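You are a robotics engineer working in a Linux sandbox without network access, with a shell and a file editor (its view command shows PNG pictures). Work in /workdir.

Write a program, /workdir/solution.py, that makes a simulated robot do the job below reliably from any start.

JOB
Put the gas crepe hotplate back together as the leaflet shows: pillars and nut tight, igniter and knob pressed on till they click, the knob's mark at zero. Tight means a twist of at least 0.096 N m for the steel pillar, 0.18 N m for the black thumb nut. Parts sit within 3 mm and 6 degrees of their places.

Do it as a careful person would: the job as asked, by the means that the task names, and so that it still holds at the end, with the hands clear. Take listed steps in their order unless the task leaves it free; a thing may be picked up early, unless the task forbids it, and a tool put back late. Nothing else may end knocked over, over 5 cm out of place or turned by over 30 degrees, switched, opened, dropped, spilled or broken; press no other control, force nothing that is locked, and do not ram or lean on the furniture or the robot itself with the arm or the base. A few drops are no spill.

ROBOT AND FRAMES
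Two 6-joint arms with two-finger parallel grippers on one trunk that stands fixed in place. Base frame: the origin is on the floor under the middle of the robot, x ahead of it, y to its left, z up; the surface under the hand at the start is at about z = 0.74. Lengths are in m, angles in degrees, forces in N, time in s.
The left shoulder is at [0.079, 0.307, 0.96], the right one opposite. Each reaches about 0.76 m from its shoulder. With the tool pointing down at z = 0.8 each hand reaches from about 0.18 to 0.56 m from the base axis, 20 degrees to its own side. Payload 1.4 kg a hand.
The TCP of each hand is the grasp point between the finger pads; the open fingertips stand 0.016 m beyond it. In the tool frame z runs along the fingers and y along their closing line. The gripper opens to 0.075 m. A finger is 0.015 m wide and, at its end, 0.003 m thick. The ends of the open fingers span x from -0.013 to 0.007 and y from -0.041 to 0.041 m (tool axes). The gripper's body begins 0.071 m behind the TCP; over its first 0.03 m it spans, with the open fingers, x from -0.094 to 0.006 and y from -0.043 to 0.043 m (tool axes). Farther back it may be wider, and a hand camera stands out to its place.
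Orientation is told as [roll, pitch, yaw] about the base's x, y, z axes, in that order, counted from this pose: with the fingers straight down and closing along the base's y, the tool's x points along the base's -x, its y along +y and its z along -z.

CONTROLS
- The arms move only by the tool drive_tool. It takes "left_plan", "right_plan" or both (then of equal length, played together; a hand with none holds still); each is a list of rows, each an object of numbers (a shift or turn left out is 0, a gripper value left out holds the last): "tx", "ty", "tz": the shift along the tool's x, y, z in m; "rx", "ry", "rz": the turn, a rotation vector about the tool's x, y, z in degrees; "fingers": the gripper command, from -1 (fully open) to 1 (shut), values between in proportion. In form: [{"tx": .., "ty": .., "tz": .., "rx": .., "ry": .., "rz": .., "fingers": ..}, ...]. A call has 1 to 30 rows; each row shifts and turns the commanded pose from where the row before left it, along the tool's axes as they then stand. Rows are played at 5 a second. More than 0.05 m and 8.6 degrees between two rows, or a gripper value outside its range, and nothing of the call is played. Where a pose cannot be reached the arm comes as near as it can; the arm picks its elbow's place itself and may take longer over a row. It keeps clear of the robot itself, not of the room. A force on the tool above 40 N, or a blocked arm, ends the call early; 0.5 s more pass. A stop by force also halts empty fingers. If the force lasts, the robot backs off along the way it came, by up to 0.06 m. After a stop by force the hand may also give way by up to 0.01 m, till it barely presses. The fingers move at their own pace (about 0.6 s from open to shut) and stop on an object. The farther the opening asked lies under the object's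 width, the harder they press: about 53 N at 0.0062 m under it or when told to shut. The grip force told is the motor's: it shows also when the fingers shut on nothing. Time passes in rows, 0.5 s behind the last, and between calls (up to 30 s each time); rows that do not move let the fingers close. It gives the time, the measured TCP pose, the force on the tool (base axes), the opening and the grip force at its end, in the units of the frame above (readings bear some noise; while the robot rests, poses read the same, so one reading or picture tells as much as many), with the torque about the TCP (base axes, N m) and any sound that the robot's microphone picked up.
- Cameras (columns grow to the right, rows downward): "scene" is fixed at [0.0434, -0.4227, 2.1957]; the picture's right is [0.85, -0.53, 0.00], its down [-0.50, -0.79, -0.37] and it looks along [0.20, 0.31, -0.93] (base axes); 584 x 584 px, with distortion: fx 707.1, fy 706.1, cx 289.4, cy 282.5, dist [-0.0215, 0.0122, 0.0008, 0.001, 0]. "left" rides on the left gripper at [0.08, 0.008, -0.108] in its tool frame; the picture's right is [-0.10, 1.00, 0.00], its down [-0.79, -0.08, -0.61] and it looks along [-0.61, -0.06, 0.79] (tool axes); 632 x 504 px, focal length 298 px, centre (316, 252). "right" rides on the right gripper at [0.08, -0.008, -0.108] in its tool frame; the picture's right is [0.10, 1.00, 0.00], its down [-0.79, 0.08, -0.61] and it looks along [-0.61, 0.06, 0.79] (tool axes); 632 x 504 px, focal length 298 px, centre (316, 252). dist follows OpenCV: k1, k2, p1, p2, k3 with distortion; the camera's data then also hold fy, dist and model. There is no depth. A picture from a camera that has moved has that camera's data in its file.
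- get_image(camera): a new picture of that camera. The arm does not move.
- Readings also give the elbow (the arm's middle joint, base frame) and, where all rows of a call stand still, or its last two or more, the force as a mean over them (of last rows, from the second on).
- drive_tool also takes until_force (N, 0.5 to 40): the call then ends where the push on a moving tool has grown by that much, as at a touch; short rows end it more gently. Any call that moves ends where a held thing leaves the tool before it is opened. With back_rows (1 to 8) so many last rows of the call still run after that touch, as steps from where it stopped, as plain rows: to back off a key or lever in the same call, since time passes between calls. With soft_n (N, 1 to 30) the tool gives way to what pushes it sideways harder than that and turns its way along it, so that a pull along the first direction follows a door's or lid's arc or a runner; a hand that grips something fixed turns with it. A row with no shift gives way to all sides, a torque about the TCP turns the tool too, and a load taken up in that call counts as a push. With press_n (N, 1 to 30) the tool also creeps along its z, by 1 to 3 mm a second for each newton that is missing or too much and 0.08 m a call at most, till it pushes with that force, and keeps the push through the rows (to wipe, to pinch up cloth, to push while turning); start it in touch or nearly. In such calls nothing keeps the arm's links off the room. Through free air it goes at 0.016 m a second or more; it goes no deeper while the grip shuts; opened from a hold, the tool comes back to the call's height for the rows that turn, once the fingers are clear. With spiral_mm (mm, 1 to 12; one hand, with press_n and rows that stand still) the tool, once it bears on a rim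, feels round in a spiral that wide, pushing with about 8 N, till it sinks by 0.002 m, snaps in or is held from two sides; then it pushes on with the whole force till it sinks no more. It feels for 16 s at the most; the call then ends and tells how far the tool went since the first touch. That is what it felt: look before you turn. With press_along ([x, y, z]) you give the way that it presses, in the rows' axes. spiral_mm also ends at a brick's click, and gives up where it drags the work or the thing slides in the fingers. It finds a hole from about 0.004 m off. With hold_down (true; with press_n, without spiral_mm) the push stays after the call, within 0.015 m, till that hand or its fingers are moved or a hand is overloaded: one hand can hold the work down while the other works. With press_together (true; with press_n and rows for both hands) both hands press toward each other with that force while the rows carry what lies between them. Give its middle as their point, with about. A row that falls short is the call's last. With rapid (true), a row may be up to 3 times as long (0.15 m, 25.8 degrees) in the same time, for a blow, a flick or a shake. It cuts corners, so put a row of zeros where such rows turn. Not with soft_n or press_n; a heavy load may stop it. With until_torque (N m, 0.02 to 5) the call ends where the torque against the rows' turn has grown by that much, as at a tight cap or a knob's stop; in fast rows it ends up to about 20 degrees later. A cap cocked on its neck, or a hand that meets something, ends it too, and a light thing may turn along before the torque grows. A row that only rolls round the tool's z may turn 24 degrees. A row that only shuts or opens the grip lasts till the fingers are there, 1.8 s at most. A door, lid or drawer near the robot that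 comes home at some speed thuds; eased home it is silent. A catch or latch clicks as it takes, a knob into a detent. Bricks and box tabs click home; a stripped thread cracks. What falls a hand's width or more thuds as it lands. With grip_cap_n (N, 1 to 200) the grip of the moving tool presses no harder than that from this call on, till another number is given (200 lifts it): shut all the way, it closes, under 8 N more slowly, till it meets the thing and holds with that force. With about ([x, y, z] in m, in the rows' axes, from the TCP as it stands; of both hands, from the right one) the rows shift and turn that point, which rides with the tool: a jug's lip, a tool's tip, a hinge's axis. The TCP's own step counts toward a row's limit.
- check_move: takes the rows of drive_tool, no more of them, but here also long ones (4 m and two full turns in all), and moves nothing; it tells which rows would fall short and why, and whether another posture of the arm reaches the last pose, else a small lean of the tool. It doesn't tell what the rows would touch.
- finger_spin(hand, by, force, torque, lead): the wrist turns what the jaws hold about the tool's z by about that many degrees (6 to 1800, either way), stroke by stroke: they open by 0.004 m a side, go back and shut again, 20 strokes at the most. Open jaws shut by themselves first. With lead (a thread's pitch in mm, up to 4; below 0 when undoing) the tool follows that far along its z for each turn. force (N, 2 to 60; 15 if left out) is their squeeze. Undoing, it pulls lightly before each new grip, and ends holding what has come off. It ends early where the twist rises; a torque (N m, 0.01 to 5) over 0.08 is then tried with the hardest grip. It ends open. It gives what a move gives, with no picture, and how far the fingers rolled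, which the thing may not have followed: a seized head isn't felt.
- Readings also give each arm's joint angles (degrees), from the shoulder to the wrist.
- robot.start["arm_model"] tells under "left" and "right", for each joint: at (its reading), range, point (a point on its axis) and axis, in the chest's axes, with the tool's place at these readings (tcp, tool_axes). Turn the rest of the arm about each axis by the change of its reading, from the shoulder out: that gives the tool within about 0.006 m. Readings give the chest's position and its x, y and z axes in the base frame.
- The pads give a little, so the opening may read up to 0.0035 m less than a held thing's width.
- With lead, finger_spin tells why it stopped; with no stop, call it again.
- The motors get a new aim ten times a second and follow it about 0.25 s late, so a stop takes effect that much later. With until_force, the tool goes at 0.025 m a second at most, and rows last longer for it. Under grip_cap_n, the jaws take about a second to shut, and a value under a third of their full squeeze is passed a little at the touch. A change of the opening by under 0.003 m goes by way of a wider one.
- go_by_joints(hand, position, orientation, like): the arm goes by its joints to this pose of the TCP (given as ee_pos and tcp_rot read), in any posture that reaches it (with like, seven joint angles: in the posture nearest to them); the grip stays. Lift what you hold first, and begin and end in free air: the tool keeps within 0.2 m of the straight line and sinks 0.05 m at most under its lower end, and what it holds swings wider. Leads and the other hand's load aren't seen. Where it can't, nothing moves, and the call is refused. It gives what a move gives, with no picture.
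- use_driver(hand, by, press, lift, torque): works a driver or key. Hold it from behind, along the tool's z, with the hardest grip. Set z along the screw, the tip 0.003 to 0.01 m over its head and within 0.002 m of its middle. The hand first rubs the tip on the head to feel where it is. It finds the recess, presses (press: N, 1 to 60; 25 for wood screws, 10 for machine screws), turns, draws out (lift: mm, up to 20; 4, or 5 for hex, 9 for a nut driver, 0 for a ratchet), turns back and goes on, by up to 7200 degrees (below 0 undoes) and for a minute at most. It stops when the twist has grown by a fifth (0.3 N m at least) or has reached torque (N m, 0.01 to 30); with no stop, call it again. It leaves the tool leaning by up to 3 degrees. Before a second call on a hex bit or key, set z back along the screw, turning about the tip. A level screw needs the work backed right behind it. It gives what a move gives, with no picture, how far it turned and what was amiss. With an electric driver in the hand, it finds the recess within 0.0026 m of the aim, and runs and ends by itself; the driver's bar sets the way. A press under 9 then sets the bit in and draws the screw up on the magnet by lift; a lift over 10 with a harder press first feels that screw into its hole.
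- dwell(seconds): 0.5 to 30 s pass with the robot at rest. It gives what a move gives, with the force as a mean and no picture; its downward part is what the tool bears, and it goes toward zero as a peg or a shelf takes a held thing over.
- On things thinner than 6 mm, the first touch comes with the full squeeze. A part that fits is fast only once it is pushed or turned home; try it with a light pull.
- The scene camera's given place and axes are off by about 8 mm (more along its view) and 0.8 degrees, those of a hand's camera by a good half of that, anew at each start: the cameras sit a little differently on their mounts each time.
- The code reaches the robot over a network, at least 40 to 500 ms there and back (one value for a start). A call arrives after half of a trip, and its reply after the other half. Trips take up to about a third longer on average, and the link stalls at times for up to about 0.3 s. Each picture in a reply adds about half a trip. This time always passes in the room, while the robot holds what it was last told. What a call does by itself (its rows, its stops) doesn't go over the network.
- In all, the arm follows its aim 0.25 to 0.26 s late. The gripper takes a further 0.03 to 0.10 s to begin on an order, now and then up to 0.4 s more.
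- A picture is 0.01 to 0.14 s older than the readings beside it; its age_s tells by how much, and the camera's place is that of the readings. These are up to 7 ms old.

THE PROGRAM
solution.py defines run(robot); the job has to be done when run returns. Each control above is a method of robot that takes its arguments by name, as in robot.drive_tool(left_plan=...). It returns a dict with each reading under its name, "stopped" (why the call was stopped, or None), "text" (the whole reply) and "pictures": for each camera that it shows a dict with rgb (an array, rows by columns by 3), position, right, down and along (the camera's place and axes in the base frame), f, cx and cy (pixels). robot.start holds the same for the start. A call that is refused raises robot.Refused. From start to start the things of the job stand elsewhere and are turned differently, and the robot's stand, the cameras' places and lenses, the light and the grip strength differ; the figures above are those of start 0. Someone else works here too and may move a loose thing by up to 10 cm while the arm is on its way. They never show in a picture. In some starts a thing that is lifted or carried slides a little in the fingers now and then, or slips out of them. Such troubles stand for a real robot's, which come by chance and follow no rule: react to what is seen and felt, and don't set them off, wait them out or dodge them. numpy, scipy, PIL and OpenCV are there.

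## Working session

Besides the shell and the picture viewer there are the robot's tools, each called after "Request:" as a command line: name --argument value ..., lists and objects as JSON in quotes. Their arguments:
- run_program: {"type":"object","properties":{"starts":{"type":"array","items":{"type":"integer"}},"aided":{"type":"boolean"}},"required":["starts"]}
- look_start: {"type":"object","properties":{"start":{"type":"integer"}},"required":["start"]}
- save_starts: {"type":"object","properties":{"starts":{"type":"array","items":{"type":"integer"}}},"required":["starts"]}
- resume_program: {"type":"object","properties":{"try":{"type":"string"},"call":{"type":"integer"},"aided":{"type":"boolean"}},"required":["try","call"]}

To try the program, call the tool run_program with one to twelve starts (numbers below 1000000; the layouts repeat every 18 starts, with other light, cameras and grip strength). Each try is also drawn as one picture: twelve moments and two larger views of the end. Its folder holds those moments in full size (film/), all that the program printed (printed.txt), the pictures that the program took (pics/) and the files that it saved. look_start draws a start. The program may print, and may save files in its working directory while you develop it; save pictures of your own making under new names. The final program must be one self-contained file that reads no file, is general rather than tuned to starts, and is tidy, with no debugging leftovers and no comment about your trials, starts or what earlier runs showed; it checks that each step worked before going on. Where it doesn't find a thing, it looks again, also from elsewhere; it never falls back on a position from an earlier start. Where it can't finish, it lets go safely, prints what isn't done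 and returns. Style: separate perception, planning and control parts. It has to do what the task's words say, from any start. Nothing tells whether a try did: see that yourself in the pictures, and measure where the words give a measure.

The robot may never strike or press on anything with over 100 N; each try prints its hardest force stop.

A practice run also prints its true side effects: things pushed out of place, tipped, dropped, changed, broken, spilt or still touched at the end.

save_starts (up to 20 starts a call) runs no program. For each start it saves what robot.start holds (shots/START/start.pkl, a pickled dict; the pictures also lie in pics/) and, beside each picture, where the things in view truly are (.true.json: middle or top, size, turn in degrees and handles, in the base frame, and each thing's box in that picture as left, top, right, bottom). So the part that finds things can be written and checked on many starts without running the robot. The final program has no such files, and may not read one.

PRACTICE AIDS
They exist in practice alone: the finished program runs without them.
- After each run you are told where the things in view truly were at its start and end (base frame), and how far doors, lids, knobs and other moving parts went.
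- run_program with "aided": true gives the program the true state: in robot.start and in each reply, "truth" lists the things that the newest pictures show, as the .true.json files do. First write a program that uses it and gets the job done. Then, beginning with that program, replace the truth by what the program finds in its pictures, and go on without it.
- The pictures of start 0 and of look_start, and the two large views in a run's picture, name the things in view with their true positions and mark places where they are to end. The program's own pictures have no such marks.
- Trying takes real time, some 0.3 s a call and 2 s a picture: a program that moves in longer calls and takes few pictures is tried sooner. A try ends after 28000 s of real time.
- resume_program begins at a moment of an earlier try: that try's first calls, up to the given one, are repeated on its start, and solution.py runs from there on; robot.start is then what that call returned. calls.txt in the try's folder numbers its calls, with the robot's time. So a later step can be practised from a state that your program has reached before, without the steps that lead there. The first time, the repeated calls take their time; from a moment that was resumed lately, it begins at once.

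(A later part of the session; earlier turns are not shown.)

```bash
cd /workdir; cat src/e_parts.py src/f_find.py
```

```text
# ======================================================================================
# Perception: the parts' shapes and their places on the body
# ======================================================================================

def corner_distance(*gaps):
    """Signed distance to a solid, from the signed gaps along its perpendicular directions."""
    return np.sqrt(sum(np.maximum(gap, 0) ** 2 for gap in gaps)) + np.minimum(np.maximum.reduce(gaps), 0)


class Drum:
    """An upright cylinder, or a tube if it has a bore."""

    def __init__(self, radius, low, high, centre=(0.0, 0.0), bore=None):
        self.radius, self.low, self.high, self.centre, self.bore = radius, low, high, np.array(centre[:2]), bore
        self.extent = length(self.centre) + radius

    def distance(self, points):
        r = np.hypot(points[..., 0] - self.centre[0], points[..., 1] - self.centre[1])
        across = r - self.radius if self.bore is None else np.maximum(r - self.radius, self.bore - r)
        return corner_distance(across, np.maximum(self.low - points[..., 2], points[..., 2] - self.high))


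class Block:
    """A box between two corners, turned about the frame's origin."""

    def __init__(self, first, second, R=np.eye(3)):
        self.middle, self.half, self.R = np.add(first, second) / 2, np.abs(np.subtract(first, second)) / 2, R
        corners = np.array(list(itertools.product(*zip(first, second)))) @ R.T
        self.high, self.extent = corners[:, 2].max(), np.linalg.norm(corners[:, :2], axis=1).max()

    def distance(self, points):
        return corner_distance(*np.moveaxis(np.abs(points @ self.R - self.middle) - self.half, -1, 0))


def lathe_outline(profile, eye, style, spacing, face=None):
    """Silhouette of a convex turned shape; with a face style, also the near edge of its end face."""
    toward, away = heading(eye), length(eye[:2])
    corners = [(0.0, profile[0][1]), *profile, (0.0, profile[-1][1])]
    halves, parts = [], []

    def arc(radius, z, first, last, edge):
        count = round(math.radians(abs(last - first)) * radius / spacing)
        return circle(radius, z, edge, count, toward + first, toward + last)

    for (r0, z0), (r1, z1) in zip(corners, corners[1:]):
        cosine = (r0 * (z1 - z0) - (r0 - r1) * (eye[2] - z0)) / max((z1 - z0) * away, 1e-12)
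        halves.append(math.degrees(math.acos(min(1.0, max(-1.0, cosine)))))
        if abs(cosine) < 1:
            count = round(min(math.hypot(r1 - r0, z1 - z0) / spacing, 12))
            parts += [segment(n * r0 + UP * z0, n * r1 + UP * z1, n * (z1 - z0) + UP * (r0 - r1), style, count)
                      for n in (bearing(toward - halves[-1]), bearing(toward + halves[-1]))]
    for (radius, z), below, above in zip(profile, halves, halves[1:]):
        parts += [arc(radius, z, below, above, style), arc(radius, z, -above, -below, style)]
    if face is not None and halves[-1] == 180:
        parts.append(arc(*profile[-1], -min(halves[-2], 80), min(halves[-2], 80), face))
    return joined(parts)


def hidden_by(solids, points, eye):
    """Which points lie behind these solids, seen from the eye."""
    along = points + unit(eye - points) * np.r_[0.0015, 0.003, np.arange(0.005, 0.13, 0.004)][:, None, None]
    return np.any([(solid.distance(along) < -0.0004).any(0) for solid in solids], 0)


def millimetres(*pairs):
    return [(r / 1000, z / 1000) for r, z in pairs]


class Kind:
    """A kind of thing. Its frame stands in the middle of its foot, z along its axis.

    Repeat is the turn after which it looks the same, or 0 if it is round."""

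    def __init__(self, name, solids, repeat=0, **facts):
        self.name, self.solids, self.repeat = name, solids, repeat
        self.radius, self.height = max(s.extent for s in solids), max(s.high for s in solids)
        self.__dict__.update(facts)


class Turned(Kind):
    """A small round part, given by its profile."""

    def __init__(self, name, profile, paint, style, face=None, extra=(), **facts):
        self.profile, self.style, self.face = millimetres(*profile), style, face
        self.body_height = self.profile[-1][1]
        super().__init__(name, [Drum(max(r for r, _ in self.profile), 0.0, self.body_height), *extra],
                         paint=paint, level=self.body_height - 0.003, **facts)

    def outline(self, eye):
        return lathe_outline(self.profile, eye, self.style, self.radius / 5, self.face)


def shield_outline(eye):
    toward = heading(eye)
    parts = [circle(0.080, 0.0175, BLUE_EDGE, 40, toward + 75, toward + 285), circle(0.0068, 0.003, BLUE_HOLE, 12),
             circle(0.0795, 0.0175, ANY_EDGE, 20, toward - 60, toward + 60), circle(0.077, 0.0036, ANY_EDGE, 16, toward + 130, toward + 230)]
    if length(eye[:2]) > 0.08 + 0.25 * eye[2]:
        parts.append(circle(0.076, 0.0005, BLUE_EDGE, 16, toward - 45, toward + 45))
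    return joined(parts)


NOZZLE_CIRCLE, HUB_RADIUS, HUB_TOP, BOSS_TOP, SPIGOT_TOP = 0.059, 0.018, 0.018, 0.012, 0.021
NOZZLES = [bearing(a) * NOZZLE_CIRCLE for a in range(0, 360, 60)]


def burner_outline(eye):
    parts = [circle(HUB_RADIUS, HUB_TOP, ANY_EDGE, 24), polygon([n[:2] * 0.115 for n in NOZZLES], HUB_TOP, DARK_EDGE, 2)]
    for nozzle in NOZZLES:
        spoke = Pose(nozzle, rot_z(heading(nozzle)))
        seen_from = spoke.inv().apply(eye)
        parts.append(lathe_outline([(0.012, 0.0), (0.012, BOSS_TOP)], seen_from, GREY_EDGE, 0.005, ANY_EDGE).moved(spoke))
        parts.append(circle(0.0053, SPIGOT_TOP, ANY_EDGE, 6).moved(spoke))
        for y in (-0.0058, 0.0058):
            z = 0.001 if seen_from[1] / y > 1 else 0.0095
            parts.append(segment((-0.038, y, z), (-0.014, y, z), (0, y, 0), GREY_EDGE, 4).moved(spoke))
    outline = joined(parts)
    return outline.where(~hidden_by(BURNER.solids, outline.points, eye))


PLATE_RADIUS, PLATE_TOP, HANDLE_LEG = 0.1202, 0.009, 0.0217
HANDLES = [Pose(R=rot_z(turn)) @ Pose([0.0, 0.1218, 0.0408], rot_x(-10.5)) for turn in (0, 180)]


def handles_outline(eye):
    rods = [((-0.015, 0, 0), (0.015, 0, 0))] + [((x, 0, -0.006), (x, 0, -0.03)) for x in (-HANDLE_LEG, HANDLE_LEG)]
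    return joined([rod(eye, *handle.apply(ends), 0.0027, ANY_EDGE, 6) for handle in HANDLES for ends in rods])


def plate_outline(eye):
    return lathe_outline([(PLATE_RADIUS, 0.0), (PLATE_RADIUS, PLATE_TOP)], eye, DARK_EDGE, 0.007) + handles_outline(eye)


BOARD_TOP = 0.012


def board_outline(eye):
    return polygon([(-0.028, -0.1), (0.028, -0.1), (0.028, 0.1), (-0.028, 0.1)], BOARD_TOP, ANY_EDGE, 14)


def leaflet_outline(eye):
    sides = [segment((0.003, y, 0.005), (0.04, y, 0.073), (0, y, 0), GREY_EDGE, 10) for y in (-0.209, 0.209)]
    return joined([segment((-0.002, -0.2, 0.0), (-0.002, 0.2, 0.0), (-1, 0, 0), GREY_EDGE, 40), *sides])


def igniter_outline(eye):
    return Turned.outline(IGNITER, eye) + flanks(eye, 0.0009, 0.054, 0.059, ANY_EDGE, 2)


PILLAR = Turned("steel pillar", [(8.2, 0), (8.8, 1), (8.85, 64), (7, 68)], "white", ANY_EDGE, GREY_EDGE)
IGNITER = Turned("white igniter", [(8, 0), (8, 48), (4.5, 52)], "white", ANY_EDGE, extra=[Drum(0.001, 0.052, 0.059)],
                 outline=igniter_outline)
SLEEVE = Turned("copper sleeve", [(12, 0), (12.4, 1), (12.4, 19), (11.5, 20)], "copper", RED_EDGE)
NUT = Turned("black thumb nut", [(10.3, 0), (13.4, 5.8), (13.5, 16)], "black", DARK_EDGE)
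CAP = Turned("brass flame cap", [(12.6, 0.7), (12.75, 13.4), (11.1, 15.8)], "brass", BRASS_EDGE, BRIGHT_EDGE)
KNOB = Turned("gas knob", [(17.8, 0), (16.7, 20.7), (15.5, 22)], "black", DARK_EDGE, repeat=360)
SHIELD = Kind("blue drip shield", [Drum(0.08, 0.0, 0.018, bore=0.078), Drum(0.078, 0.0, 0.002)],
              paint="blue", level=0.001, outline=shield_outline)
BURNER = Kind("star burner", [Drum(HUB_RADIUS, 0.0, HUB_TOP)]
              + [Block((-0.05, -0.0058, 0.001), (0.05, 0.0058, 0.0098), rot_z(yaw)) for yaw in (0, 60, 120)]
              + [Drum(0.012, 0.0, BOSS_TOP, n) for n in NOZZLES] + [Drum(0.0057, 0.0, SPIGOT_TOP, n) for n in NOZZLES],
              repeat=60, paint="grey", level=0.008, outline=burner_outline)
PLATE = Kind("baking plate", [Drum(PLATE_RADIUS, 0.0, PLATE_TOP)]
             + [Block((-0.025, 0.112, 0.0), (0.025, 0.126, 0.044), rot_z(yaw)) for yaw in (0, 180)],
             repeat=180, paint="black", level=0.006, outline=plate_outline)
BOARD = Kind("peg board", [Block((-0.028, -0.1, 0.0), (0.028, 0.1, BOARD_TOP)), Block((-0.004, -0.08, 0.0), (0.004, 0.08, 0.021))],
             repeat=180, paint="beech", level=0.011, outline=board_outline)
LEAFLET = Kind("leaflet", [Block((0.0, -0.21, 0.0), (0.012, 0.21, 0.3), rot_y(29))],
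               repeat=360, paint="grey", level=0.003, outline=leaflet_outline)
BODY = Kind("hotplate body", [Drum(PAN_RADIUS, 0.0, PAN_RIM, bore=PAN_WALL), Drum(PAN_RADIUS, 0.0, PAN_FLOOR),
                              Drum(0.006, PAN_FLOOR, HEX_TOP), Drum(0.003, HEX_TOP, POST_TOP),
                              Block((-BOX_FRONT, -BOX_HALF_WIDTH, 0.0), (-0.11, BOX_HALF_WIDTH, BOX_TOP)),
                              Drum(0.0035, BOX_TOP, SPINDLE_TOP, SPINDLE)]
            + [Drum(0.004, PAN_FLOOR, PIN_TOP, bearing(a) * STUD_CIRCLE) for a in (*STUD_HEADINGS, PIN_HEADING)], repeat=360)


class Thing:
    """A thing of some kind at a pose in the base frame."""

    def __init__(self, kind, pose):
        self.kind, self.pose = kind, pose

    @property
    def middle(self):
        return self.pose.apply(UP * self.kind.height / 2)

    def distance(self, points):
        local = self.pose.inv().apply(points)
        return np.min([solid.distance(local) for solid in self.kind.solids], 0)

    def reversed(self):
        """The same thing end for end."""
        return Thing(self.kind, self.pose @ Pose(UP * self.kind.body_height, rot_x(180)))


# Where the parts sit, in the body's frame.
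SEATS = {PILLAR: [Pose(bearing(a) * STUD_CIRCLE + UP * PAN_FLOOR) for a in STUD_HEADINGS],
         IGNITER: [Pose(bearing(PIN_HEADING) * STUD_CIRCLE + UP * PAN_FLOOR)],
         SHIELD: [Pose(UP * PAN_FLOOR)], SLEEVE: [Pose(UP * 0.042)], BURNER: [Pose(UP * 0.062, rot_z(30))], NUT: [Pose(UP * 0.080)],
         CAP: [Pose(rot_z(30) @ nozzle + UP * 0.074) for nozzle in NOZZLES],
         PLATE: [Pose(UP * 0.108)], KNOB: [Pose([*SPINDLE, 0.041], rot_z(180))]}
# ======================================================================================
# Perception: finding things on the table
# ======================================================================================

CELL = 0.002
STANDING, LYING = (6, 6, 1, 0.2, 0.2, 4), (8, 8, 3, 8, 8, 10)
LEAST_MERIT = 0.27


def ramp(x, start, end):
    return np.clip((x - start) / (end - start), 0, 1)


def tints(view):
    """Logarithms of brightness, of green to red and of blue to red."""
    logs = np.log(cv2.GaussianBlur(view.rgb, (0, 0), 0.8) + 6)
    return np.stack([logs.mean(-1), logs[..., 1] - logs[..., 0], logs[..., 2] - logs[..., 0]], -1)


def wood_tint(views):
    """The usual tint of the table in one camera's pictures."""
    samples = np.concatenate([tints(view)[view.clear > 0][::40] for view in views])
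    return np.median(samples[(samples[:, 2] < -0.25) & (samples[:, 2] > -1.0) & (samples[:, 1] > -0.35)], 0)


def dye(view, wood):
    """Gives the view a map, 0 to 255, of each paint; the table's wood is the yardstick."""
    light, green, blue = np.moveaxis(tints(view) - wood.astype(np.float32), -1, 0)
    woody = ramp(np.abs(blue), 0.3, 0.15) * ramp(np.abs(green), 0.2, 0.1)
    table = (woody > 0.9) & (view.clear > 0)
    if table.sum() > 20000:
        light = light - np.clip(np.median(light[table]), -0.3, 0.3)
    grey = ramp(blue, 0.1, 0.25) * ramp(blue, 0.95, 0.75) * ramp(green, -0.12, 0.0)
    paints = {"wood": woody, "beech": woody * ramp(green, -0.01, -0.05) * ramp(light, -0.3, 0.0), "grey": grey,
              "black": grey * ramp(light, -0.15, -0.5), "white": grey * ramp(light, -0.55, -0.25),
              "brass": ramp(blue, -0.2, -0.45) * ramp(green, -0.35, -0.2), "copper": ramp(green, -0.2, -0.35),
              "blue": ramp(blue, 0.65, 0.9)}
    view.paints = {name: np.uint8(share * 255) for name, share in paints.items()}
    return view


def fit_thing(thing, views, spread, reaches=(5, 3, 2), others=()):
    """Lays a thing's outline on the edges in the views. The spread is that of its shift (mm) and turn (degrees).

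    Returns the thing in its new pose, the share of its outline that lies on edges, and how many samples were in sight."""
    pivot = Pose(thing.middle)

    def moved(x):
        return pivot.nudged(x) @ pivot.inv() @ thing.pose

    def outline(eye):
        whole = thing.kind.outline(eye)
        for other in others:
            there = other.pose.inv() @ thing.pose
            whole = whole.where(~hidden_by(other.kind.solids, there.apply(whole.points), there.apply(eye)))
        return whole

    sights = [(view, outline, lambda x, camera=view.camera.inv(): camera @ moved(x)) for view in views]
    x, _, agree, count = fit_edges(sights, np.zeros(6), 0, spread, reaches)
    return Thing(thing.kind, moved(x)), agree / max(count, 1), count


def best_views(views, thing, count):
    """The views that show the thing from nearest and highest."""
    points = thing.pose.apply(thing.kind.outline(np.array([0.1, 0.0, 0.3])).points)

    def worth(view):
        offset = view.camera.p - thing.pose.p
        return view.shows(view.project(points)).mean() * offset[2] / length(offset) ** 2

    ranked = sorted(((worth(view), k) for k, view in enumerate(views)), reverse=True)[:count]
    return [views[k] for value, k in ranked if value > max(0.3 * ranked[0][0], 0.5)]


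def turn_plate(plate, views):
    """The plate, turned so that its handles lie on theirs in the views."""
    def score(pose):
        return sum(placement_scores(view, handles_outline(pose.inv().apply(view.camera.p)), [view.camera.inv() @ pose], 2)[0]
                   for view in views)

    return Thing(PLATE, max((plate.pose @ Pose(R=rot_z(turn)) for turn in np.arange(0, 180, 2)), key=score))


def stances(kind, table):
    """The ways in which a thing may rest over the origin: poses, and the level at which it shows best."""
    turns = {BURNER: range(0, 60, 6), BOARD: range(0, 180, 4), LEAFLET: range(-30, 31, 2)}.get(kind, [0])
    found = [([Pose(UP * table, rot_z(turn)) for turn in turns], table + kind.level)]
    if kind in (PILLAR, IGNITER):
        found.append(([Pose(UP * (table + BOARD_TOP))], table + BOARD_TOP + kind.level))
        lying = Pose([-kind.body_height / 2, 0, table + 0.011], rot_y(90))
        found.append(([Pose(R=rot_z(turn)) @ lying for turn in range(0, 180, 12)], table + 0.014))
    return found


def clash(first, second):
    """Whether two things could not both be where they are."""
    if first.kind.radius > second.kind.radius:
        first, second = second, first
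    if second.kind in (BOARD, PLATE):
        return first.pose.tilt < 45 and second.distance(first.pose.raised(0.003).p) < -0.001
    axis = first.pose.apply(np.outer(np.linspace(0.15, 0.85, 6) * first.kind.height, UP))
    return second.distance(axis).min() < min(0.6 * first.kind.radius, 0.01)


def depth_within(border, point):
    return cv2.pointPolygonTest(border, (float(point[0]), float(point[1])), True)


class Chart:
    """Maps of a part of the table from above, put together from several views."""

    def __init__(self, views, table, middle, reach, known, border=None):
        self.views, self.table, self.known, self.maps = views, table, [], {}
        self.corner = np.asarray(middle[:2]) - reach
        self.shape = tuple(int(2 * r / CELL) for r in reach)
        x, y = (np.float32(self.corner[k] + CELL * np.arange(self.shape[k])) for k in range(2))
        self.points = np.stack(np.broadcast_arrays(x[:, None], y[None], np.float32(0)), -1)
        self.clear, self.weights = [view.clear * np.uint8(255) for view in views], []
        for view in views:
            offset = self.points + np.float32(UP * table - view.camera.p)
            square = np.einsum("ijk,ijk->ij", offset, offset)
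            ahead = offset @ np.float32(view.camera.R[:, 2]) > 0.08
            self.weights.append(np.float32((view.camera.p[2] - table) / 255) / square * (square < 0.3) * ahead)
        self.wood = self.level("wood", table)
        self.border = self.table_border() if border is None else border
        for thing in known:
            self.learn(thing)

    def table_border(self):
        """The outline round the large stretches of wood."""
        wood = cv2.morphologyEx(np.uint8(self.wood > 0.5), cv2.MORPH_OPEN, np.ones((15, 15), np.uint8))
        _, labels, stats, _ = cv2.connectedComponentsWithStats(wood)
        large = (labels > 0) & (stats[labels, cv2.CC_STAT_AREA] > 0.25 * stats[1:, cv2.CC_STAT_AREA].max())
        return cv2.convexHull(self.points[large][:, :2].copy())

    def learn(self, thing):
        """Takes a thing as known; a tall one is blotted out of the views."""
        self.known.append(thing)
        hull = {BODY: np.r_[circle(PAN_RADIUS, 0.0, ANY_EDGE, 30).points, circle(PAN_RADIUS, PAN_RIM, ANY_EDGE, 30).points],
                LEAFLET: np.array(list(itertools.product([0], np.linspace(-0.21, 0.21, 15), np.linspace(0, 0.3, 15)))) @ rot_y(29).T}
        if thing.kind in hull:
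            for view, clear in zip(self.views, self.clear):
                seen = view.camera.inv().apply(thing.pose.apply(hull[thing.kind]))
                if (seen[:, 2] > 0.03).any():
                    cv2.fillConvexPoly(clear, cv2.convexHull(np.int32(view.pixels(seen[seen[:, 2] > 0.03]))), 0)
            self.maps = {}

    def level(self, paint, z):
        """The mean share of a paint, over the views, on the level plane at height z."""
        if (paint, z) not in self.maps:
            total = np.zeros(self.shape + (2,), np.float32) + np.float32([0, 0.3])
            for view, clear, weight in zip(self.views, self.clear, self.weights):
                lens = np.array([[view.f, 0, view.centre[0]], [0, view.f, view.centre[1]], [0, 0, 1]])
                grid = np.c_[[0, CELL, 0], [CELL, 0, 0], np.r_[self.corner, z] - view.camera.p]
                total += weight[..., None] * cv2.warpPerspective(
                    np.dstack([view.paints[paint] & clear, clear]), lens @ view.camera.R.T @ grid, self.shape[::-1],
                    flags=cv2.INTER_LINEAR | cv2.WARP_INVERSE_MAP)
            self.maps[paint, z] = total[..., 0] / total[..., 1]
        return self.maps[paint, z]

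    def match(self, kind, pose, z):
        """For each cell: how much more of its paint a thing there has than its surroundings, which must be wood in part."""
        half = int((kind.radius + (kind.height / 2 if pose.tilt > 45 else 0) + 0.014) / CELL)
        steps = np.arange(-half, half + 1) * CELL
        inside = np.uint8(Thing(kind, pose).distance(np.stack(np.broadcast_arrays(steps[:, None], steps[None], z), -1)) < 0)
        away = cv2.distanceTransform(1 - inside, cv2.DIST_L2, 3) * CELL
        inside, ring = (np.float32(mask / mask.sum()) for mask in (inside, (away > 0.004) & (away < 0.012)))
        contrast = cv2.filter2D(self.level(kind.paint, z), -1, inside - ring, borderType=cv2.BORDER_CONSTANT)
        return contrast * (cv2.filter2D(self.wood, -1, ring, borderType=cv2.BORDER_CONSTANT) > 0.2)

    def seeds(self, kind, count):
        """Likely poses of things of a kind, each with its contrast."""
        for poses, z in stances(kind, self.table):
            matches = np.array([self.match(kind, pose, z) for pose in poses])
            score, left = matches.max(0), count
            while left and score.max() > 0.15:
                cell = np.unravel_index(np.argmax(score), self.shape)
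                seed = Thing(kind, poses[int(np.argmax(matches[:, cell[0], cell[1]]))].shifted(self.points[cell]))
                if self.possible(seed):
                    left -= 1
                    yield seed, float(score[cell])
                cv2.circle(score, (int(cell[1]), int(cell[0])), int(np.clip(kind.radius, 0.016, 0.05) / CELL), 0, -1)

    def possible(self, thing):
        if depth_within(self.border, thing.middle) < -0.004:
            return False
        on_board = thing.pose.tilt < 45 and thing.pose.p[2] > self.table + BOARD_TOP / 2
        if on_board and not any(other.kind is BOARD and other.distance(thing.pose.p) < 0.005 for other in self.known):
            return False
        return not any(clash(thing, other) for other in self.known if other.kind is not BOARD or not on_board)

    def candidates(self, kind, count):
        """Fitted things of a kind with their merits."""
        found = []
        for seed, contrast in self.seeds(kind, count):
            views, lying = best_views(self.views, seed, 5), seed.pose.tilt > 45
            if not views:
                continue
            if kind is PLATE:
                seed = turn_plate(fit_thing(seed, views, STANDING, (14, 9, 5))[0], views)
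            ends = [seed, seed.reversed()] if kind is IGNITER and lying else [seed]
            reaches = (5, 3, 2) if isinstance(kind, Turned) else (14, 9, 5, 3, 2)
            thing, share, _ = max((fit_thing(end, views, LYING if lying else STANDING, reaches) for end in ends), key=lambda fit: fit[1])
            thing.merit = share * math.sqrt(contrast) * min(1.0, 0.5 + 0.2 * len(views))
            if thing.merit > LEAST_MERIT:
                found.append(thing)
        return found

    def find(self, wanted):
        """The best set of things that do not clash; wanted lists a kind as often as it is missing."""
        found = []
        for paint in dict.fromkeys((kind.paint, isinstance(kind, Turned) or kind) for kind in wanted):
            kinds = [kind for kind in wanted if (kind.paint, isinstance(kind, Turned) or kind) == paint]
            pool = [thing for kind in dict.fromkeys(kinds) for thing in self.candidates(kind, len(kinds) + 2)]
            pool.sort(key=lambda thing: -thing.merit)
            for thing in max((best_set([first] + pool, kinds) for first in pool), default=[],
                             key=lambda things: sum(thing.merit - 0.2 for thing in things)):
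                self.learn(thing)
                found.append(thing)
        return found


def best_set(pool, kinds):
    """Takes things in their order, as long as their kind is wanted and they do not clash."""
    chosen = []
    for thing in pool:
        if sum(other.kind is thing.kind for other in chosen) < kinds.count(thing.kind) and not any(clash(thing, other) for other in chosen):
            chosen.append(thing)
    return chosen
```

```bash
cd /workdir; cat src/k_space.py src/l_plan.py
```

```text
# ======================================================================================
# Planning: free space, paths and places to look from
# ======================================================================================

FAR = 0.03
SIGHT_LINE = np.array([-math.sin(math.radians(20)), 0.0, math.cos(math.radians(20))])


def finger_balls():
    """Balls (x, y, z, radius) that fill one finger, y counted from its pad."""
    balls = []
    for z, thickness in ((16, 3), (9, 3.6), (1, 4.6), (-9, 6), (-20, 9.5), (-33, 14), (-48, 19), (-64, 23)):
        r = thickness / 2
        front, back = 6 - 0.04 * z - r, -12 - 0.66 * (16 - z) + r
        balls += [(x, r, z, r) for x in np.linspace(back, front, 2 + int((front - back) / max(7, thickness)))]
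    return np.array(balls) / 1000


def hand_balls():
    """Balls that fill the gripper's body, its rail, the camera on its bracket and the wrist."""
    balls = [(x, y, z, 18) for x in (-76, -55, -33, -12) for y in (-25, 0, 25) for z in (-89, -115, -140)]
    balls += [(x, y, -84, 13) for x in (-70, -45, -20, 0) for y in (-52, 52)]
    balls += [(x, y, z, 12) for x, z in ((83, -112), (70, -126)) for y in (-18, -6, 6, 18)]
    balls += [(48, 0, -135, 14), (24, 0, -140, 16), (-44, 0, -170, 40), (-44, 0, -215, 40)]
    return np.array(balls) / 1000


FINGER_BALLS, HAND_BALLS = finger_balls(), hand_balls()


def gripper_balls(opening):
    finger = FINGER_BALLS + [0, opening / 2, 0, 0]
    return np.concatenate([finger, finger * [1, -1, 1, 1], HAND_BALLS])


def load_balls(kind, in_tool):
    """Balls round a held thing, in the tool's frame."""
    if isinstance(kind, Turned):
        points, radius = np.outer(np.linspace(0.005, kind.height - 0.005, 5), UP), kind.radius
    else:
        points, radius = np.array([bearing(a) * r * kind.radius for a in range(0, 360, 12) for r in (0.3, 0.6, 0.95)]), 0.008
    return np.c_[in_tool.apply(points), np.full(len(points), radius)]


class Space:
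    """The table and the things on it, as obstacles."""

    def __init__(self, table, things):
        self.table, self.things = table, list(things)

    def without(self, *things):
        return Space(self.table, [t for t in self.things if t not in things])

    def gaps(self, balls, poses):
        """For each pose, the least gap of these balls to the things, and that to the table."""
        points = np.array([pose.apply(balls[:, :3]) for pose in poses])
        radii = np.broadcast_to(balls[:, 3], points.shape[:2])
        gaps, above = np.full(radii.shape, FAR), points[..., 2] - radii - self.table
        for thing in self.things:
            if thing.pose.tilt < 45:
                near = ((above < thing.pose.p[2] - self.table + thing.kind.height + FAR)
                        & (np.hypot(*np.moveaxis(points[..., :2] - thing.pose.p[:2], -1, 0)) - radii < thing.kind.radius + FAR))
            else:
                near = np.linalg.norm(points - thing.middle, axis=-1) - radii < thing.kind.height + FAR
            if near.any():
                gaps[near] = np.minimum(gaps[near], thing.distance(points[near]) - radii[near])
        return gaps.min(1), above.min(1)

    def clearance(self, balls, poses):
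        return float(np.min(self.gaps(balls, poses)))


def within_reach(linkage, pose):
    """The pose, drawn in toward the shoulder as far as the elbow needs."""
    inward = unit((arm_base(linkage.hand) - pose.p) * [1, 1, 0])
    for _ in range(80):
        if linkage.joints(pose)[2] > FOREARM_BEND + 7:
            break
        pose = pose.shifted(inward * 0.001)
    return pose


def between(linkage, first, last):
    """Poses along the straight way in joint space."""
    a, b = linkage.joints(first), linkage.joints(last)
    count = 2 + int(np.max(np.abs(b - a) * [1, 1, 1, 0.5, 0.5, 0.3]) / 1.5)
    return [linkage.pose(a + (b - a) * t) for t in np.linspace(0, 1, count)]


def column(linkage, pose, height, step=0.025):
    """Poses from this one straight up to a height, as far as the arm allows."""
    rise = height - pose.p[2]
    return [within_reach(linkage, pose.raised(z)) for z in np.linspace(0, rise, 2 + int(rise / step))[1:]] if rise > 0.001 else []


def plan_path(linkage, start, goal, space, balls, margin=0.018):
    """Up, across and down again, at the lowest height that keeps the margin; it halts at the corners."""
    for height in min(start.p[2], goal.p[2]) + np.arange(0, 0.3, 0.015):
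        up, down = [start] + column(linkage, start, height), [goal] + column(linkage, goal, height)
        if space.clearance(balls, between(linkage, up[-1], down[-1])) >= margin:
            break
    return (up[1:] + up[-1:] if len(up) > 1 else []) + (down[-1:] if len(down) > 1 else []) + down[::-1]


def rest_pose(hand):
    yaw = 40 * SIDE[hand]
    return Pose(arm_base(hand) + bearing(yaw) * 0.24 + UP * 0.02, tool_axes(yaw))


def plan_look(linkage, target, distance, space, earlier=(), steep=1.0, floor=0.0):
    """A tool pose whose camera sees the target from about that distance, unlike the earlier poses."""
    hand, balls, options = linkage.hand, gripper_balls(MAX_OPENING), []
    toward, others = heading(target - arm_base(hand)), [linkage.joints(pose) for pose in earlier]
    for scale, lean, turn in itertools.product((1, 1.25, 1.55, 1.9, 2.4, 3.0), range(-20, 45, 10), range(-75, 76, 15)):
        R = tool_axes(toward + turn, lean)
        pose = Pose(target - R @ (SIGHT_LINE * distance * scale + MOUNT[hand].p), R)
        q = linkage.joints(pose)
        if joint_margin(q) > 5 and pose.p[2] > space.table + floor and length(pose.p[:2]) > 0.24:
            likeness = max((1 - min(length((q - other) * [1, 1, 1, 1, 1, 0.6]) / 55, 1) for other in others), default=0)
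            options.append((2 * math.log(scale) + steep * ((lean + 10) / 50) ** 2 + 0.2 * (turn / 75) ** 2 + 3 * likeness, pose))
    for _, pose in sorted(options, key=lambda option: option[0]):
        if space.clearance(balls, [pose]) > 0.025:
            return pose
    return None
# ======================================================================================
# Planning: holds, and the legs by which a part gets to its seat
# ======================================================================================

YAWS = np.arange(0, 360, 10)
STAGING_COST = 2.5

# For each kind: the width between the pads, the height of the fingertips over its foot, and the grip force.
GRIPS = {PILLAR: (0.018, 0.040, 35), IGNITER: (0.016, 0.031, 25), SLEEVE: (0.025, 0.005, 20), NUT: (0.027, 0.0055, 25),
         CAP: (0.0255, 0.004, 20), KNOB: (0.035, 0.006, 30), BURNER: (0.036, 0.0118, 45), SHIELD: (0.002, 0.006, 55),
         PLATE: (0.005, None, 200)}


class Hold:
    """A way to hold a part: the tool's pose in the part's frame, before a turn about the part's axis."""

    def __init__(self, kind, tool, cost=0.0):
        self.kind, self.tool, self.cost = kind, tool, cost
        self.width, _, self.force = GRIPS[kind]
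        self.opening = self.width + (0.014 if kind in (SHIELD, PLATE) else 0.012)

    def at(self, pose, yaw):
        return pose @ Pose(R=rot_z(yaw)) @ self.tool


def pinch(point, lean, pad):
    """The leaning tool that has a point (x, z) of its pads at this point."""
    R = tool_axes(0, lean)
    return Pose(point - R @ [pad[0], 0.0, pad[1]], R)


def holds_of(kind):
    height = GRIPS[kind][1]
    if kind in (PILLAR, IGNITER):
        return [Hold(kind, pinch(UP * height, lean, (-0.003, 0.017 if abs(lean) < 60 else 0.012)))
                for lean in (-90, -45, -40, -20, -10, 0, 10, 20, 30, 37, 44, 50, 55, 90)]
    if kind is PLATE:
        return [Hold(kind, HANDLES[0] @ Pose(R=rot_z(turn)) @ pinch(np.array([x, 0, -0.031]), lean, (-0.002, 0.0165)), abs(lean - 20) / 30)
                for turn in (0, 180) for x in (HANDLE_LEG,) for lean in (5, 15, 25, 35, 45)]
    corners = [(lean, (-0.003 + 0.007 * np.clip(lean / 30, -1, 1), 0.017)) for lean in (-20, -10, 0, 10, 20, 30, 37, 44, 50, 54)]
    if kind is SHIELD:
        return [Hold(kind, pinch(np.array([0, y, height]), lean, pad)) for lean, pad in corners for y in (-0.0785, 0.0785)]
    return [Hold(kind, pinch(UP * height, lean, pad)) for lean, pad in corners]


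HOLDS = {kind: holds_of(kind) for kind in GRIPS}


def tool_costs(linkage, tools, balls, space, rises=(0.0, 0.02, 0.045)):
    """How awkward it is to bring the tool straight down to each pose; infinite where it cannot be done."""
    leans = np.array([angle_between(tool.R[:, 2], -UP) for tool in tools])
    margins = np.array([joint_margin(linkage.joints(tool)) if lean < 60 else 0 for tool, lean in zip(tools, leans)])
    costs, good = np.full(len(tools), math.inf), np.nonzero(margins > 1.5)[0]
    if len(good):
        gap, floor = (np.reshape(gaps, (len(good), -1)).min(1)
                      for gaps in space.gaps(balls, [tools[k].raised(rise) for k in good for rise in rises]))
        crowding = np.array([0.26 - length(tools[k].apply([0.05, 0.0, -0.1])[:2]) for k in good])
        cost = np.sum(np.maximum([leans[good] / 35, (14 - margins[good]) / 9, (0.008 - gap) / 0.004, crowding / 0.05], 0) ** 2, 0)
        costs[good] = np.where((gap > 0.001) & (floor > 0.0015), cost, math.inf)
    return costs


def levelled(pose):
    """The pose of a lying round part, rolled so that its y axis is level."""
    y = unit(np.cross(UP, pose.R[:, 2]))
    return Pose(pose.p, np.c_[np.cross(y, pose.R[:, 2]), y, pose.R[:, 2]]) if pose.tilt > 45 else pose


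def hold_costs(linkage, kind, pose, space):
    """The cost of each hold, at each yaw, on a part with this pose."""
    costs = np.full((len(HOLDS[kind]), len(YAWS)), math.inf)
    used = slice(None, None, 1 if pose.tilt < 45 and kind is not PLATE else len(YAWS) // 2)
    if length((pose.p - arm_base(linkage.hand))[:2]) < 0.74 + kind.radius:
        for row, hold in enumerate(HOLDS[kind]):
            tools = [hold.at(pose, yaw) for yaw in YAWS[used]]
            costs[row, used] = hold.cost + tool_costs(linkage, tools, gripper_balls(hold.opening), space)
    return costs


def best_leg(kind, first, second):
    """The cheapest hold that suits both tables of costs: its cost, its row, and its yaw at either end."""
    period = kind.repeat // 10 or 1
    first, second = (costs.reshape(len(costs), -1, period) for costs in (first, second))
    total = first.min(1) + second.min(1)
    row, offset = np.unravel_index(np.argmin(total), total.shape)
    return (total[row, offset], row, *(YAWS[np.argmin(costs[row, :, offset]) * period + offset] for costs in (first, second)))


class Leg:
    """One carry of a part by one hand, to its seat or to a stop on the table."""

    def __init__(self, hand, thing, goal, final, cost, row, pick_yaw, place_yaw):
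        self.hand, self.thing, self.goal, self.final, self.cost = hand, thing, goal, final, cost
        self.hold, self.pick_yaw, self.place_yaw = HOLDS[thing.kind][row], pick_yaw, place_yaw


def free_spots(kind, space, border, hands, count):
    """Places on the table, well apart, where a part can be left between two legs."""
    points = np.array([(x, y, space.table) for x in np.arange(0.2, 0.72, 0.02) for y in np.arange(-0.6, 0.6, 0.02)])
    room = np.min([thing.distance(points + UP * 0.004) for thing in space.things], 0) - kind.radius
    room = np.minimum(room, [depth_within(border, point) - kind.radius + 0.01 for point in points])
    reach = np.max([np.linalg.norm((points - arm_base(hand))[:, :2], axis=1) for hand in hands], 0)
    worth = np.where((room > 0.012) & (reach < 0.68), np.minimum(room, 0.06) - 0.25 * np.abs(reach - 0.45), -math.inf)
    spots = []
    while len(spots) < count and np.isfinite(worth.max()):
        spots.append(points[np.argmax(worth)])
        worth[np.linalg.norm(points - spots[-1], axis=1) < 0.05] = -math.inf
    return spots


def plan_leg(linkages, thing, seat, space, border):
    """The first leg of the best way from where a part is to its seat, or None."""
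    kind, space = thing.kind, space.without(thing)
    thing.pose = levelled(thing.pose)
    picks = {hand: hold_costs(linkages[hand], kind, thing.pose, space) for hand in HANDS}
    places = {hand: hold_costs(linkages[hand], kind, seat, space) for hand in HANDS}
    legs = [Leg(hand, thing, seat, True, *best_leg(kind, picks[hand], places[hand])) for hand in HANDS]
    for first, second in itertools.product(HANDS, HANDS):
        if picks[first].min() + places[second].min() + STAGING_COST + 1 > min(leg.cost for leg in legs):
            continue
        for spot in free_spots(kind, space, border, (first, second), 8):
            stops = {hand: hold_costs(linkages[hand], kind, Pose(spot), space) for hand in {first, second}}
            for steps in range(kind.repeat // 10 or 1):
                there, onward = (np.roll(stops[hand], -steps, 1) for hand in (first, second))
                leg = Leg(first, thing, Pose(spot, rot_z(10 * steps)), False, *best_leg(kind, picks[first], there))
                leg.cost += STAGING_COST + best_leg(kind, onward, places[second])[0]
                legs.append(leg)
    best = min(legs, key=lambda leg: leg.cost)
    return best if np.isfinite(best.cost) else None


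def plan_stroke(linkage, kind, pose, space):
    """The hold with the widest free swing about a part's axis, and the yaws at which its strokes begin and end."""
    options = []
    for hold in HOLDS[kind]:
        balls = gripper_balls(hold.opening)
        costs = tool_costs(linkage, [hold.at(pose, yaw) for yaw in range(0, 360, 5)], balls, space, (0.0,))
        free = costs < min(costs.min() + 1.6, 1e9)
        for start in np.nonzero(free & ~np.roll(free, 1))[0]:
            run = int(np.argmin(np.roll(free, -start)))
            options.append((math.log(run) - 0.25 * costs.min(), hold, 5 * (start + run - 1), 5 * start))
    return max(options, key=lambda option: option[0])[1:] if options else None
```

```bash
cd /workdir; cat src/m_motion.py src/p_bench.py dev/rec.py dev/exD.py dev/common.py dev/layouts.py dev/p14.py
```

```text
# ======================================================================================
# Control: moving the arms
# ======================================================================================

ROW_SHIFT, ROW_TURN, ROWS_PER_CALL = 0.045, 8.0, 30
ROW_KEYS = ("tx", "ty", "tz", "rx", "ry", "rz")
STIFFNESS = np.radians([80.0, 80.0, 80.0, 10.0, 10.0, 10.0])
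DITHER = np.array([0.3, 0.8, -0.7, 0.6, 0.6, 0.5])


class Setback(Exception):
    """A step did not work out; it may be tried again."""


def fingers_for(opening):
    return float(np.clip(1 - 2 * opening / MAX_OPENING, -1, 1))


def strain(hand, q, force, point):
    """How far beyond q the joints must aim to exert a force at a point (tool frame), in degrees."""
    here = forward(hand, q).apply(point)
    levers = np.array([forward(hand, q + d).apply(point) - here for d in np.eye(6) * 0.01]) / math.radians(0.01)
    return levers @ force / STIFFNESS


class Arm:
    """One arm. All poses given to it and told by it are true ones, corrected by the calibration.

    The joints stick within a few tenths of a degree of their aim. A fading dither leaves them in
    the middle of that play, where the readings also tell where the aim is."""

    def __init__(self, robot, hand, calibration):
        self.robot, self.hand, self.calibration = robot, hand, calibration
        self.load, self.sounds = None, ""
        self.absorb(robot.start)
        self.aim = self.q

    def absorb(self, reply):
        self.reply = reply
        self.q = inverse(self.hand, read_pose(reply, self.hand))
        self.opening = reply[self.hand + "_width"]
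        self.sounds += str(reply.get("heard", ""))
        return reply

    @property
    def linkage(self):
        return self.calibration.linkage(self.hand)

    @property
    def pose(self):
        return self.linkage.pose(self.q)

    @property
    def aimed_pose(self):
        return self.linkage.pose(2 * self.aim - self.loaded(self.aim))

    def rows(self, joints, shift=ROW_SHIFT, turn=ROW_TURN):
        """Rows that lead the aim through these joint angles; the aim is taken to follow them."""
        rows = []
        for goal in joints:
            for count in itertools.count(1):
                chain = [forward(self.hand, self.aim + (goal - self.aim) * k / count) for k in range(count + 1)]
                steps = [a.inv() @ b for a, b in zip(chain, chain[1:])]
                if all(length(step.p) <= shift and length(vec_of(step.R)) <= turn for step in steps):
                    break
            rows += [dict(zip(ROW_KEYS, map(float, np.r_[step.p, vec_of(step.R)]))) for step in steps]
            self.aim = goal
        return rows

    def play(self, rows, **options):
        for first in range(0, len(rows), ROWS_PER_CALL):
            plan = {self.hand + "_plan": rows[first:first + ROWS_PER_CALL]}
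            if self.absorb(self.robot.drive_tool(**plan, **options))["stopped"]:
                self.aim = self.q
                raise Setback(f"the {self.hand} arm stopped: {self.reply['stopped']}")

    def joints(self, poses):
        linkage = self.linkage
        return [self.loaded(linkage.joints(pose)) for pose in poses]

    def loaded(self, q):
        return q if self.load is None else q + strain(self.hand, q, *self.load)

    def move(self, *poses, opening=None, shift=ROW_SHIFT, turn=ROW_TURN, rest=0, **options):
        rows = self.rows(self.joints(poses), shift, turn) + [{} for _ in range(rest)]
        if opening is not None:
            rows[0]["fingers"] = fingers_for(opening)
        self.play(rows, **options)

    def line(self, goal, step=0.02):
        start = self.aimed_pose
        count = max(1, math.ceil(length(goal.p - start.p) / step))
        return [start.blend(goal, (k + 1) / count) for k in range(count)]

    def settle(self, *poses, within=0.9, tries=3, shake=1.0, opening=None, **pace):
        """Moves in free air through these poses and brings the tool exactly to the last."""
        joints = self.joints(poses)
        for _ in range(tries):
            fading = [joints[-1] + DITHER * shake * size * (-1) ** k for k, size in enumerate(np.linspace(1, 0.25, 8))]
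            rows = self.rows(joints, **pace) + self.rows(fading + joints[-1:])
            if opening is not None:
                rows[0]["fingers"], opening = fingers_for(opening), None
            self.play(rows)
            self.aim, joints = self.loaded(self.q), joints[-1:]
            if length(poses[-1].minus(self.pose) * [1, 1, 0.5, 1, 1, 0.5]) < within:
                break

    def creep(self, *poses, shake=0.6, rest=0, **options):
        """A slow move through close poses; a steady dither keeps the joints from sticking."""
        joints = self.joints(poses)
        shaken = [q + DITHER * shake * (-1) ** k for k, q in enumerate(joints)]
        self.play(self.rows(shaken + joints[-1:]) + [{} for _ in range(rest)], **options)

    def grip(self, force):
        self.play([{"fingers": 1.0}], grip_cap_n=force)

    def open(self, opening):
        self.play([{"fingers": fingers_for(opening)}])

    def picture(self):
        view = View(self.robot.get_image(camera=self.hand)["pictures"][self.hand], self.hand, self.opening)
        return self.calibration.place_view(view)
# ======================================================================================
# Control: the work bench, its calibration and the survey of the table
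# ======================================================================================

# Points that the survey looks at, in the body's frame; y is counted toward the looking hand's side.
SURVEY = [(-0.2, 0.06), (-0.21, 0.2), (-0.23, 0.33), (-0.23, 0.46), (-0.17, 0.52), (-0.13, 0.42), (-0.14, 0.28),
          (0.04, 0.46), (0.2, 0.36), (0.1, 0.24), (0.2, 0.1)]
INVENTORY = [LEAFLET, PLATE, SHIELD, BURNER, BOARD, SLEEVE, KNOB, NUT, IGNITER] + [PILLAR] * 3 + [CAP] * 6
SURE_MERIT = 0.4


class Bench:
    """The robot with all that it knows of the table."""

    def __init__(self, robot):
        self.robot, self.calibration = robot, Calibration()
        self.arms = {hand: Arm(robot, hand, self.calibration) for hand in HANDS}
        self.things, self.wood, self.border, self.busy = [], {}, None, None

    @property
    def table(self):
        return self.calibration.table

    @property
    def space(self):
        known = self.calibration.body_slot is not None
        return Space(self.table, self.things + ([Thing(BODY, self.calibration.body)] if known else []))

    def take_arm(self, hand):
        """The arm to work with; the other one goes to rest first."""
        if self.busy != hand:
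            self.busy = hand
            self.travel(self.arms[OTHER[hand]], rest_pose(OTHER[hand]))
        return self.arms[hand]

    def travel(self, arm, goal, **options):
        arm.move(*plan_path(arm.linkage, arm.pose, goal, self.space, gripper_balls(arm.opening)), **options)

    def look_at(self, hand, target, distance, earlier=None, **wishes):
        """A picture of the target, from another side than the earlier poses, to which it adds its own."""
        earlier = [] if earlier is None else earlier
        pose = plan_look(self.calibration.linkage(hand), target, distance, self.space, earlier, **wishes)
        if pose is None:
            return None
        arm = self.take_arm(hand)
        self.travel(arm, pose, opening=MAX_OPENING, rest=1)
        earlier.append(pose)
        return arm.picture()

    def spot_body(self):
        views = [self.calibration.place_view(View(self.robot.start["pictures"][hand], hand, self.arms[hand].opening))
                 for hand in HANDS if hand in self.robot.start["pictures"]]
        for x, y in ((0.45, 0.05), (0.45, -0.1), (0.6, 0.2), (0.6, -0.2), (0.35, 0.3), (0.35, -0.3), (0.65, 0.0)):
            body = find_body(views, self.table)
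            if body is not None:
                return body
            view = self.look_at("left" if y > 0 else "right", np.array([x, y, self.table]), 0.36, floor=0.18)
            views = [view] if view else []
        raise Setback("the hotplate's body was not found")

    def calibrate(self, hand, rough):
        """Views of the body from several sides tell the arm's errors and the body's place."""
        calibration, poses, views, fitted = self.calibration, [], [], 0
        for _ in range(3):
            fresh = [self.look_at(hand, rough.apply([-0.03, 0.0, 0.05]), 0.24, poses, steep=0.3, floor=0.15)
                     for _ in range(2 if views else 5)]
            fresh = [view for view in fresh if view]
            if not views:
                calibration.learn_mount(fresh)
            if calibration.body_slot is None:
                calibration.put_body(find_body(fresh[:2], self.table) or rough, 15, 6)
            for view in fresh:
                fitted += calibration.sight_body(calibration.place_view(view))
                calibration.solve(afresh=True)
            views += fresh
            if fitted >= 4:
                return views
        raise Setback(f"the {hand} camera could not be matched with the hotplate's body")

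    def sweep(self, hand, shift=0.0):
        """Pictures of this hand's half of the table."""
        poses = []
        targets = [self.calibration.body.apply([x + shift, (y - shift) * SIDE[hand], 0.0]) for x, y in SURVEY]
        views = [self.look_at(hand, target, 0.28, poses, steep=2.0, floor=0.15) for target in targets]
        return [view for view in views if view]

    def chart(self, views, middle, reach, known):
        for view in views:
            dye(self.calibration.place_view(view), self.wood[view.hand])
        return Chart(views, self.table, middle, np.array(reach), [Thing(BODY, self.calibration.body), *known], self.border)

    def survey(self):
        """Calibrates both arms and finds all things; it looks again at what is doubtful or missing."""
        rough, views = self.spot_body(), []
        for hand in HANDS:
            fresh = self.calibrate(hand, rough)
            rough = self.calibration.body
            fresh += self.sweep(hand)
            self.wood[hand] = wood_tint(fresh)
            views += fresh
        for shift in (0.04, -0.03, None):
            chart = self.chart(views, rough.p, (0.36, 0.66), [])
            self.things, self.border = chart.find(INVENTORY), chart.border
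            doubtful = [thing for thing in self.things if thing.merit < SURE_MERIT and isinstance(thing.kind, Turned)]
            if shift is None or (len(self.things) == len(INVENTORY) and not doubtful):
                return
            for thing in sorted(doubtful, key=lambda thing: thing.middle[1]):
                views += self.close_views(thing.middle, 2)
            if len(self.things) < len(INVENTORY):
                views += [view for hand in HANDS for view in self.sweep(hand, shift)]

    def close_views(self, point, count, distance=0.22):
        hand, poses = nearest_hand(point), []
        return [view for view in (self.look_at(hand, point, distance, poses, floor=0.1) for _ in range(count)) if view]
import pickle, time as _time, os
class Rec:
    """development wrapper: logs every call and reply; can replay the calls of an earlier try first"""
    def __init__(s,robot,replay=None,upto=0):
        s._r=robot; s.start=robot.start; s.Refused=robot.Refused; s._f=open('log.pkl','wb'); s.n=0; s.old=[]; s.upto=upto
        if replay:
            with open(replay,'rb') as f:
                while True:
                    try: e=pickle.load(f)
                    except Exception: break
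                    if e[1]!='note' and e[0]<=upto: s.old.append(e)
            for e in s.old:
                for c in e[3]['pictures'].values(): c['rgb']=cv2.imdecode(c['rgb'],1)
            s.start=s.old[0][3]
        s._put('start',{},s.start)
    def _put(s,name,kw,r):
        r=dict(r); r.pop('arm_model',None)
        r['pictures']={c:{**p,'rgb':cv2.imencode('.png',p['rgb'])[1]} for c,p in r.get('pictures',{}).items()}
        pickle.dump((s.n,name,kw,r,_time.time()),s._f); s._f.flush()
    def note(s,**kw): s._put('note',kw,{})
    def __getattr__(s,name):
        f=getattr(s._r,name)
        def g(**kw):
            s.n+=1
            if s.n<=s.upto:
                e=s.old[s.n]; assert e[1]==name,(s.n,e[1],name)
                s._put(name,e[2],e[3])
                if 'refused' in e[3]: raise s.Refused(e[3]['refused'])
                return e[3]
            try: r=f(**kw)
            except s.Refused as e: s._put(name,kw,{'refused':str(e)}); raise
            s._put(name,kw,r); return r
        return g
def run(robot):
    robot=Rec(robot); B=Bench(robot)
    B.survey()
    b=B.calibration.body
    pickle.dump((b.p,b.R,[(t.kind.name,t.pose.p,t.pose.R,t.merit) for t in B.things],B.border,B.calibration.x),open('found.pkl','wb'))
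    print(len(B.things),robot.n,'%.2f'%min(t.merit for t in B.things))
import sys,glob
for _f in ['head.py']+sorted(x.split('/')[-1] for x in glob.glob('/workdir/src/[a-y]_*.py')):
    exec(compile(open('/workdir/src/'+_f).read(),'/workdir/src/'+_f,'exec'))
from load import load
np.set_printoptions(precision=4,suppress=True,linewidth=170)
def views(run):
    V=[];w={'left':.075,'right':.075}
    for n,name,kw,r,t in load(run):
        for h in HANDS: w[h]=r.get(h+'_width',w[h])
        if name!='get_image' or kw['camera']=='scene': continue
        h=kw['camera']; v=View(r['pictures'][h],h,w[h]); v.n=n; v.truth=r.get('truth'); V.append(v)
    return V
def draw(v,items,s=2,box=None):
    im=cv2.resize(v.rgb.astype(np.uint8),None,fx=s,fy=s,interpolation=cv2.INTER_CUBIC)
    for uv,col in items:
        for u in np.reshape(uv,(-1,2)):
            if np.abs(u).max()<3000: cv2.circle(im,tuple(np.rint(((u+.5)*s-.5)*8).astype(int)),8,col,-1,cv2.LINE_AA,3)
    if box is not None: im=im[int(box[1]*s):int(box[3]*s),int(box[0]*s):int(box[2]*s)]
    return im
def tile(ims,cols,path='/workdir/view/a.png'):
    h=max(i.shape[0] for i in ims);w=max(i.shape[1] for i in ims)
    ims=[np.pad(i,((0,h-i.shape[0]),(0,w-i.shape[1]),(0,0))) for i in ims]
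    while len(ims)%cols: ims.append(ims[0]*0)
    cv2.imwrite(path,np.vstack([np.hstack(ims[i:i+cols]) for i in range(0,len(ims),cols)])[...,::-1])
def ortho_img(v,pose,x0,x1,y0,y1,z,res=.00025):
    """top view: rows = +x downward, cols = +y"""
    X,Y=np.meshgrid(np.arange(x0,x1,res),np.arange(y0,y1,res),indexing='ij')
    return v.sample(v.project(pose.apply(np.stack([X,Y,0*X+z],-1))),v.rgb).astype(np.uint8)
def plot(curves,xr,yr,size=200):
    im=np.full((size,size,3),255,np.uint8); f=lambda x,y:np.c_[(np.array(x)-xr[0])/(xr[1]-xr[0])*size,(yr[1]-np.array(y))/(yr[1]-yr[0])*size].astype(np.int32)
    cv2.rectangle(im,(0,0),(size-1,size-1),(0,0,0))
    for x,y,c in curves: cv2.polylines(im,[f(x,y)],False,c,1,cv2.LINE_AA)
    return im
def calibrated(run,hands=('left',),count=5):
    V=views(run); C=Calibration(); first=True
    for h in hands:
        W=[v for v in V if v.hand==h][:count]; C.learn_mount(W)
        if first: C.put_body(Pose(find_red_box(W[0],C.table)+[.145,0,0]),15,6); first=False
        for v in W: C.place_view(v); C.sight_body(v); C.solve(True)
    return C
def find_red_box(v,t): return max(red_patches(v,t),key=lambda p:-abs(p[1]))
from common import *
import pickle,glob
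from lay import things as shot_things
KN={k.name:k for k in set(INVENTORY)}
def layout(n):
    f=[g for g in sorted(glob.glob('/workdir/runs/01[56]_start*/found.pkl')) if int(g.split('start')[1].split('/')[0])%18==n][0]
    d=pickle.load(open(f,'rb')); return Pose(d[0],d[1]),[Thing(KN[t[0]],Pose(t[1],t[2])) for t in d[2]],d
if __name__=='__main__':
    for n in (1,4,6,10,11,17):
        b,F,d=layout(n); T=shot_things(n); tb=[t for t in T if t['name']=='hotplate body'][0]
        Rt=rot_z(tb['yaw']+90); G=b@Pose(np.r_[tb['centre'][:2],.74]+Rt@[.0185,0,0],Rt).inv()
        print(n,' '.join('%s %.2f[%.0f]'%(f.kind.name.split()[-1][:3],t[3],1000*min([length(G.apply(u['centre'])-f.middle) for u in T if u['name']==f.kind.name],default=-.001)) for f,t in zip(F,d[2])))
from layouts import *
import time
L={h:Linkage(h,np.zeros(10)) for h in HANDS}
def lean(T): return round(angle_between(T.R[:,2],-UP))
for n in map(int,sys.argv[1:]):
    b,F,d=layout(n); t0=time.time(); o=[]
    border=np.float32(b.apply([[-.25,-.6,0],[.4,-.6,0],[.4,.6,0],[-.25,.6,0]])[:,None,:2])
    for kind,seats in SEATS.items():
        todo=[t for t in F if t.kind is kind]
        for seat in seats:
            if not todo: o.append('MISSING'); continue
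            th=min(todo,key=lambda t:t.middle[0]); todo.remove(th); S=b@seat; txt=kind.name.split()[-1][:3]+':'
            if kind is KNOB: th.pose=th.pose@Pose(R=rot_z(n*100))
            for k in range(3):
                sp=Space(b.p[2],F+[Thing(BODY,b)]); g=plan_leg(L,th,S,sp,border)
                if g is None: txt+='NONE'; break
                txt+='%s%d/%d'%(g.hand[0],lean(g.hold.at(th.pose,g.pick_yaw)),lean(g.hold.at(g.goal,g.place_yaw)))+('(%.1f)'%g.cost if g.final else '>'); th.pose=g.goal
                if g.final: break
            th.pose=S
            if kind in(PILLAR,NUT):
                st=[plan_stroke(L[h],kind,S,sp.without(th)) for h in HANDS]; txt+='['+','.join('%d@%d'%(x[1]-x[2],lean(x[0].tool)) if x else '-' for x in st)+']'
            o.append(txt)
    print(n,' '.join(o),'%.0fs'%(time.time()-t0),flush=True)
```

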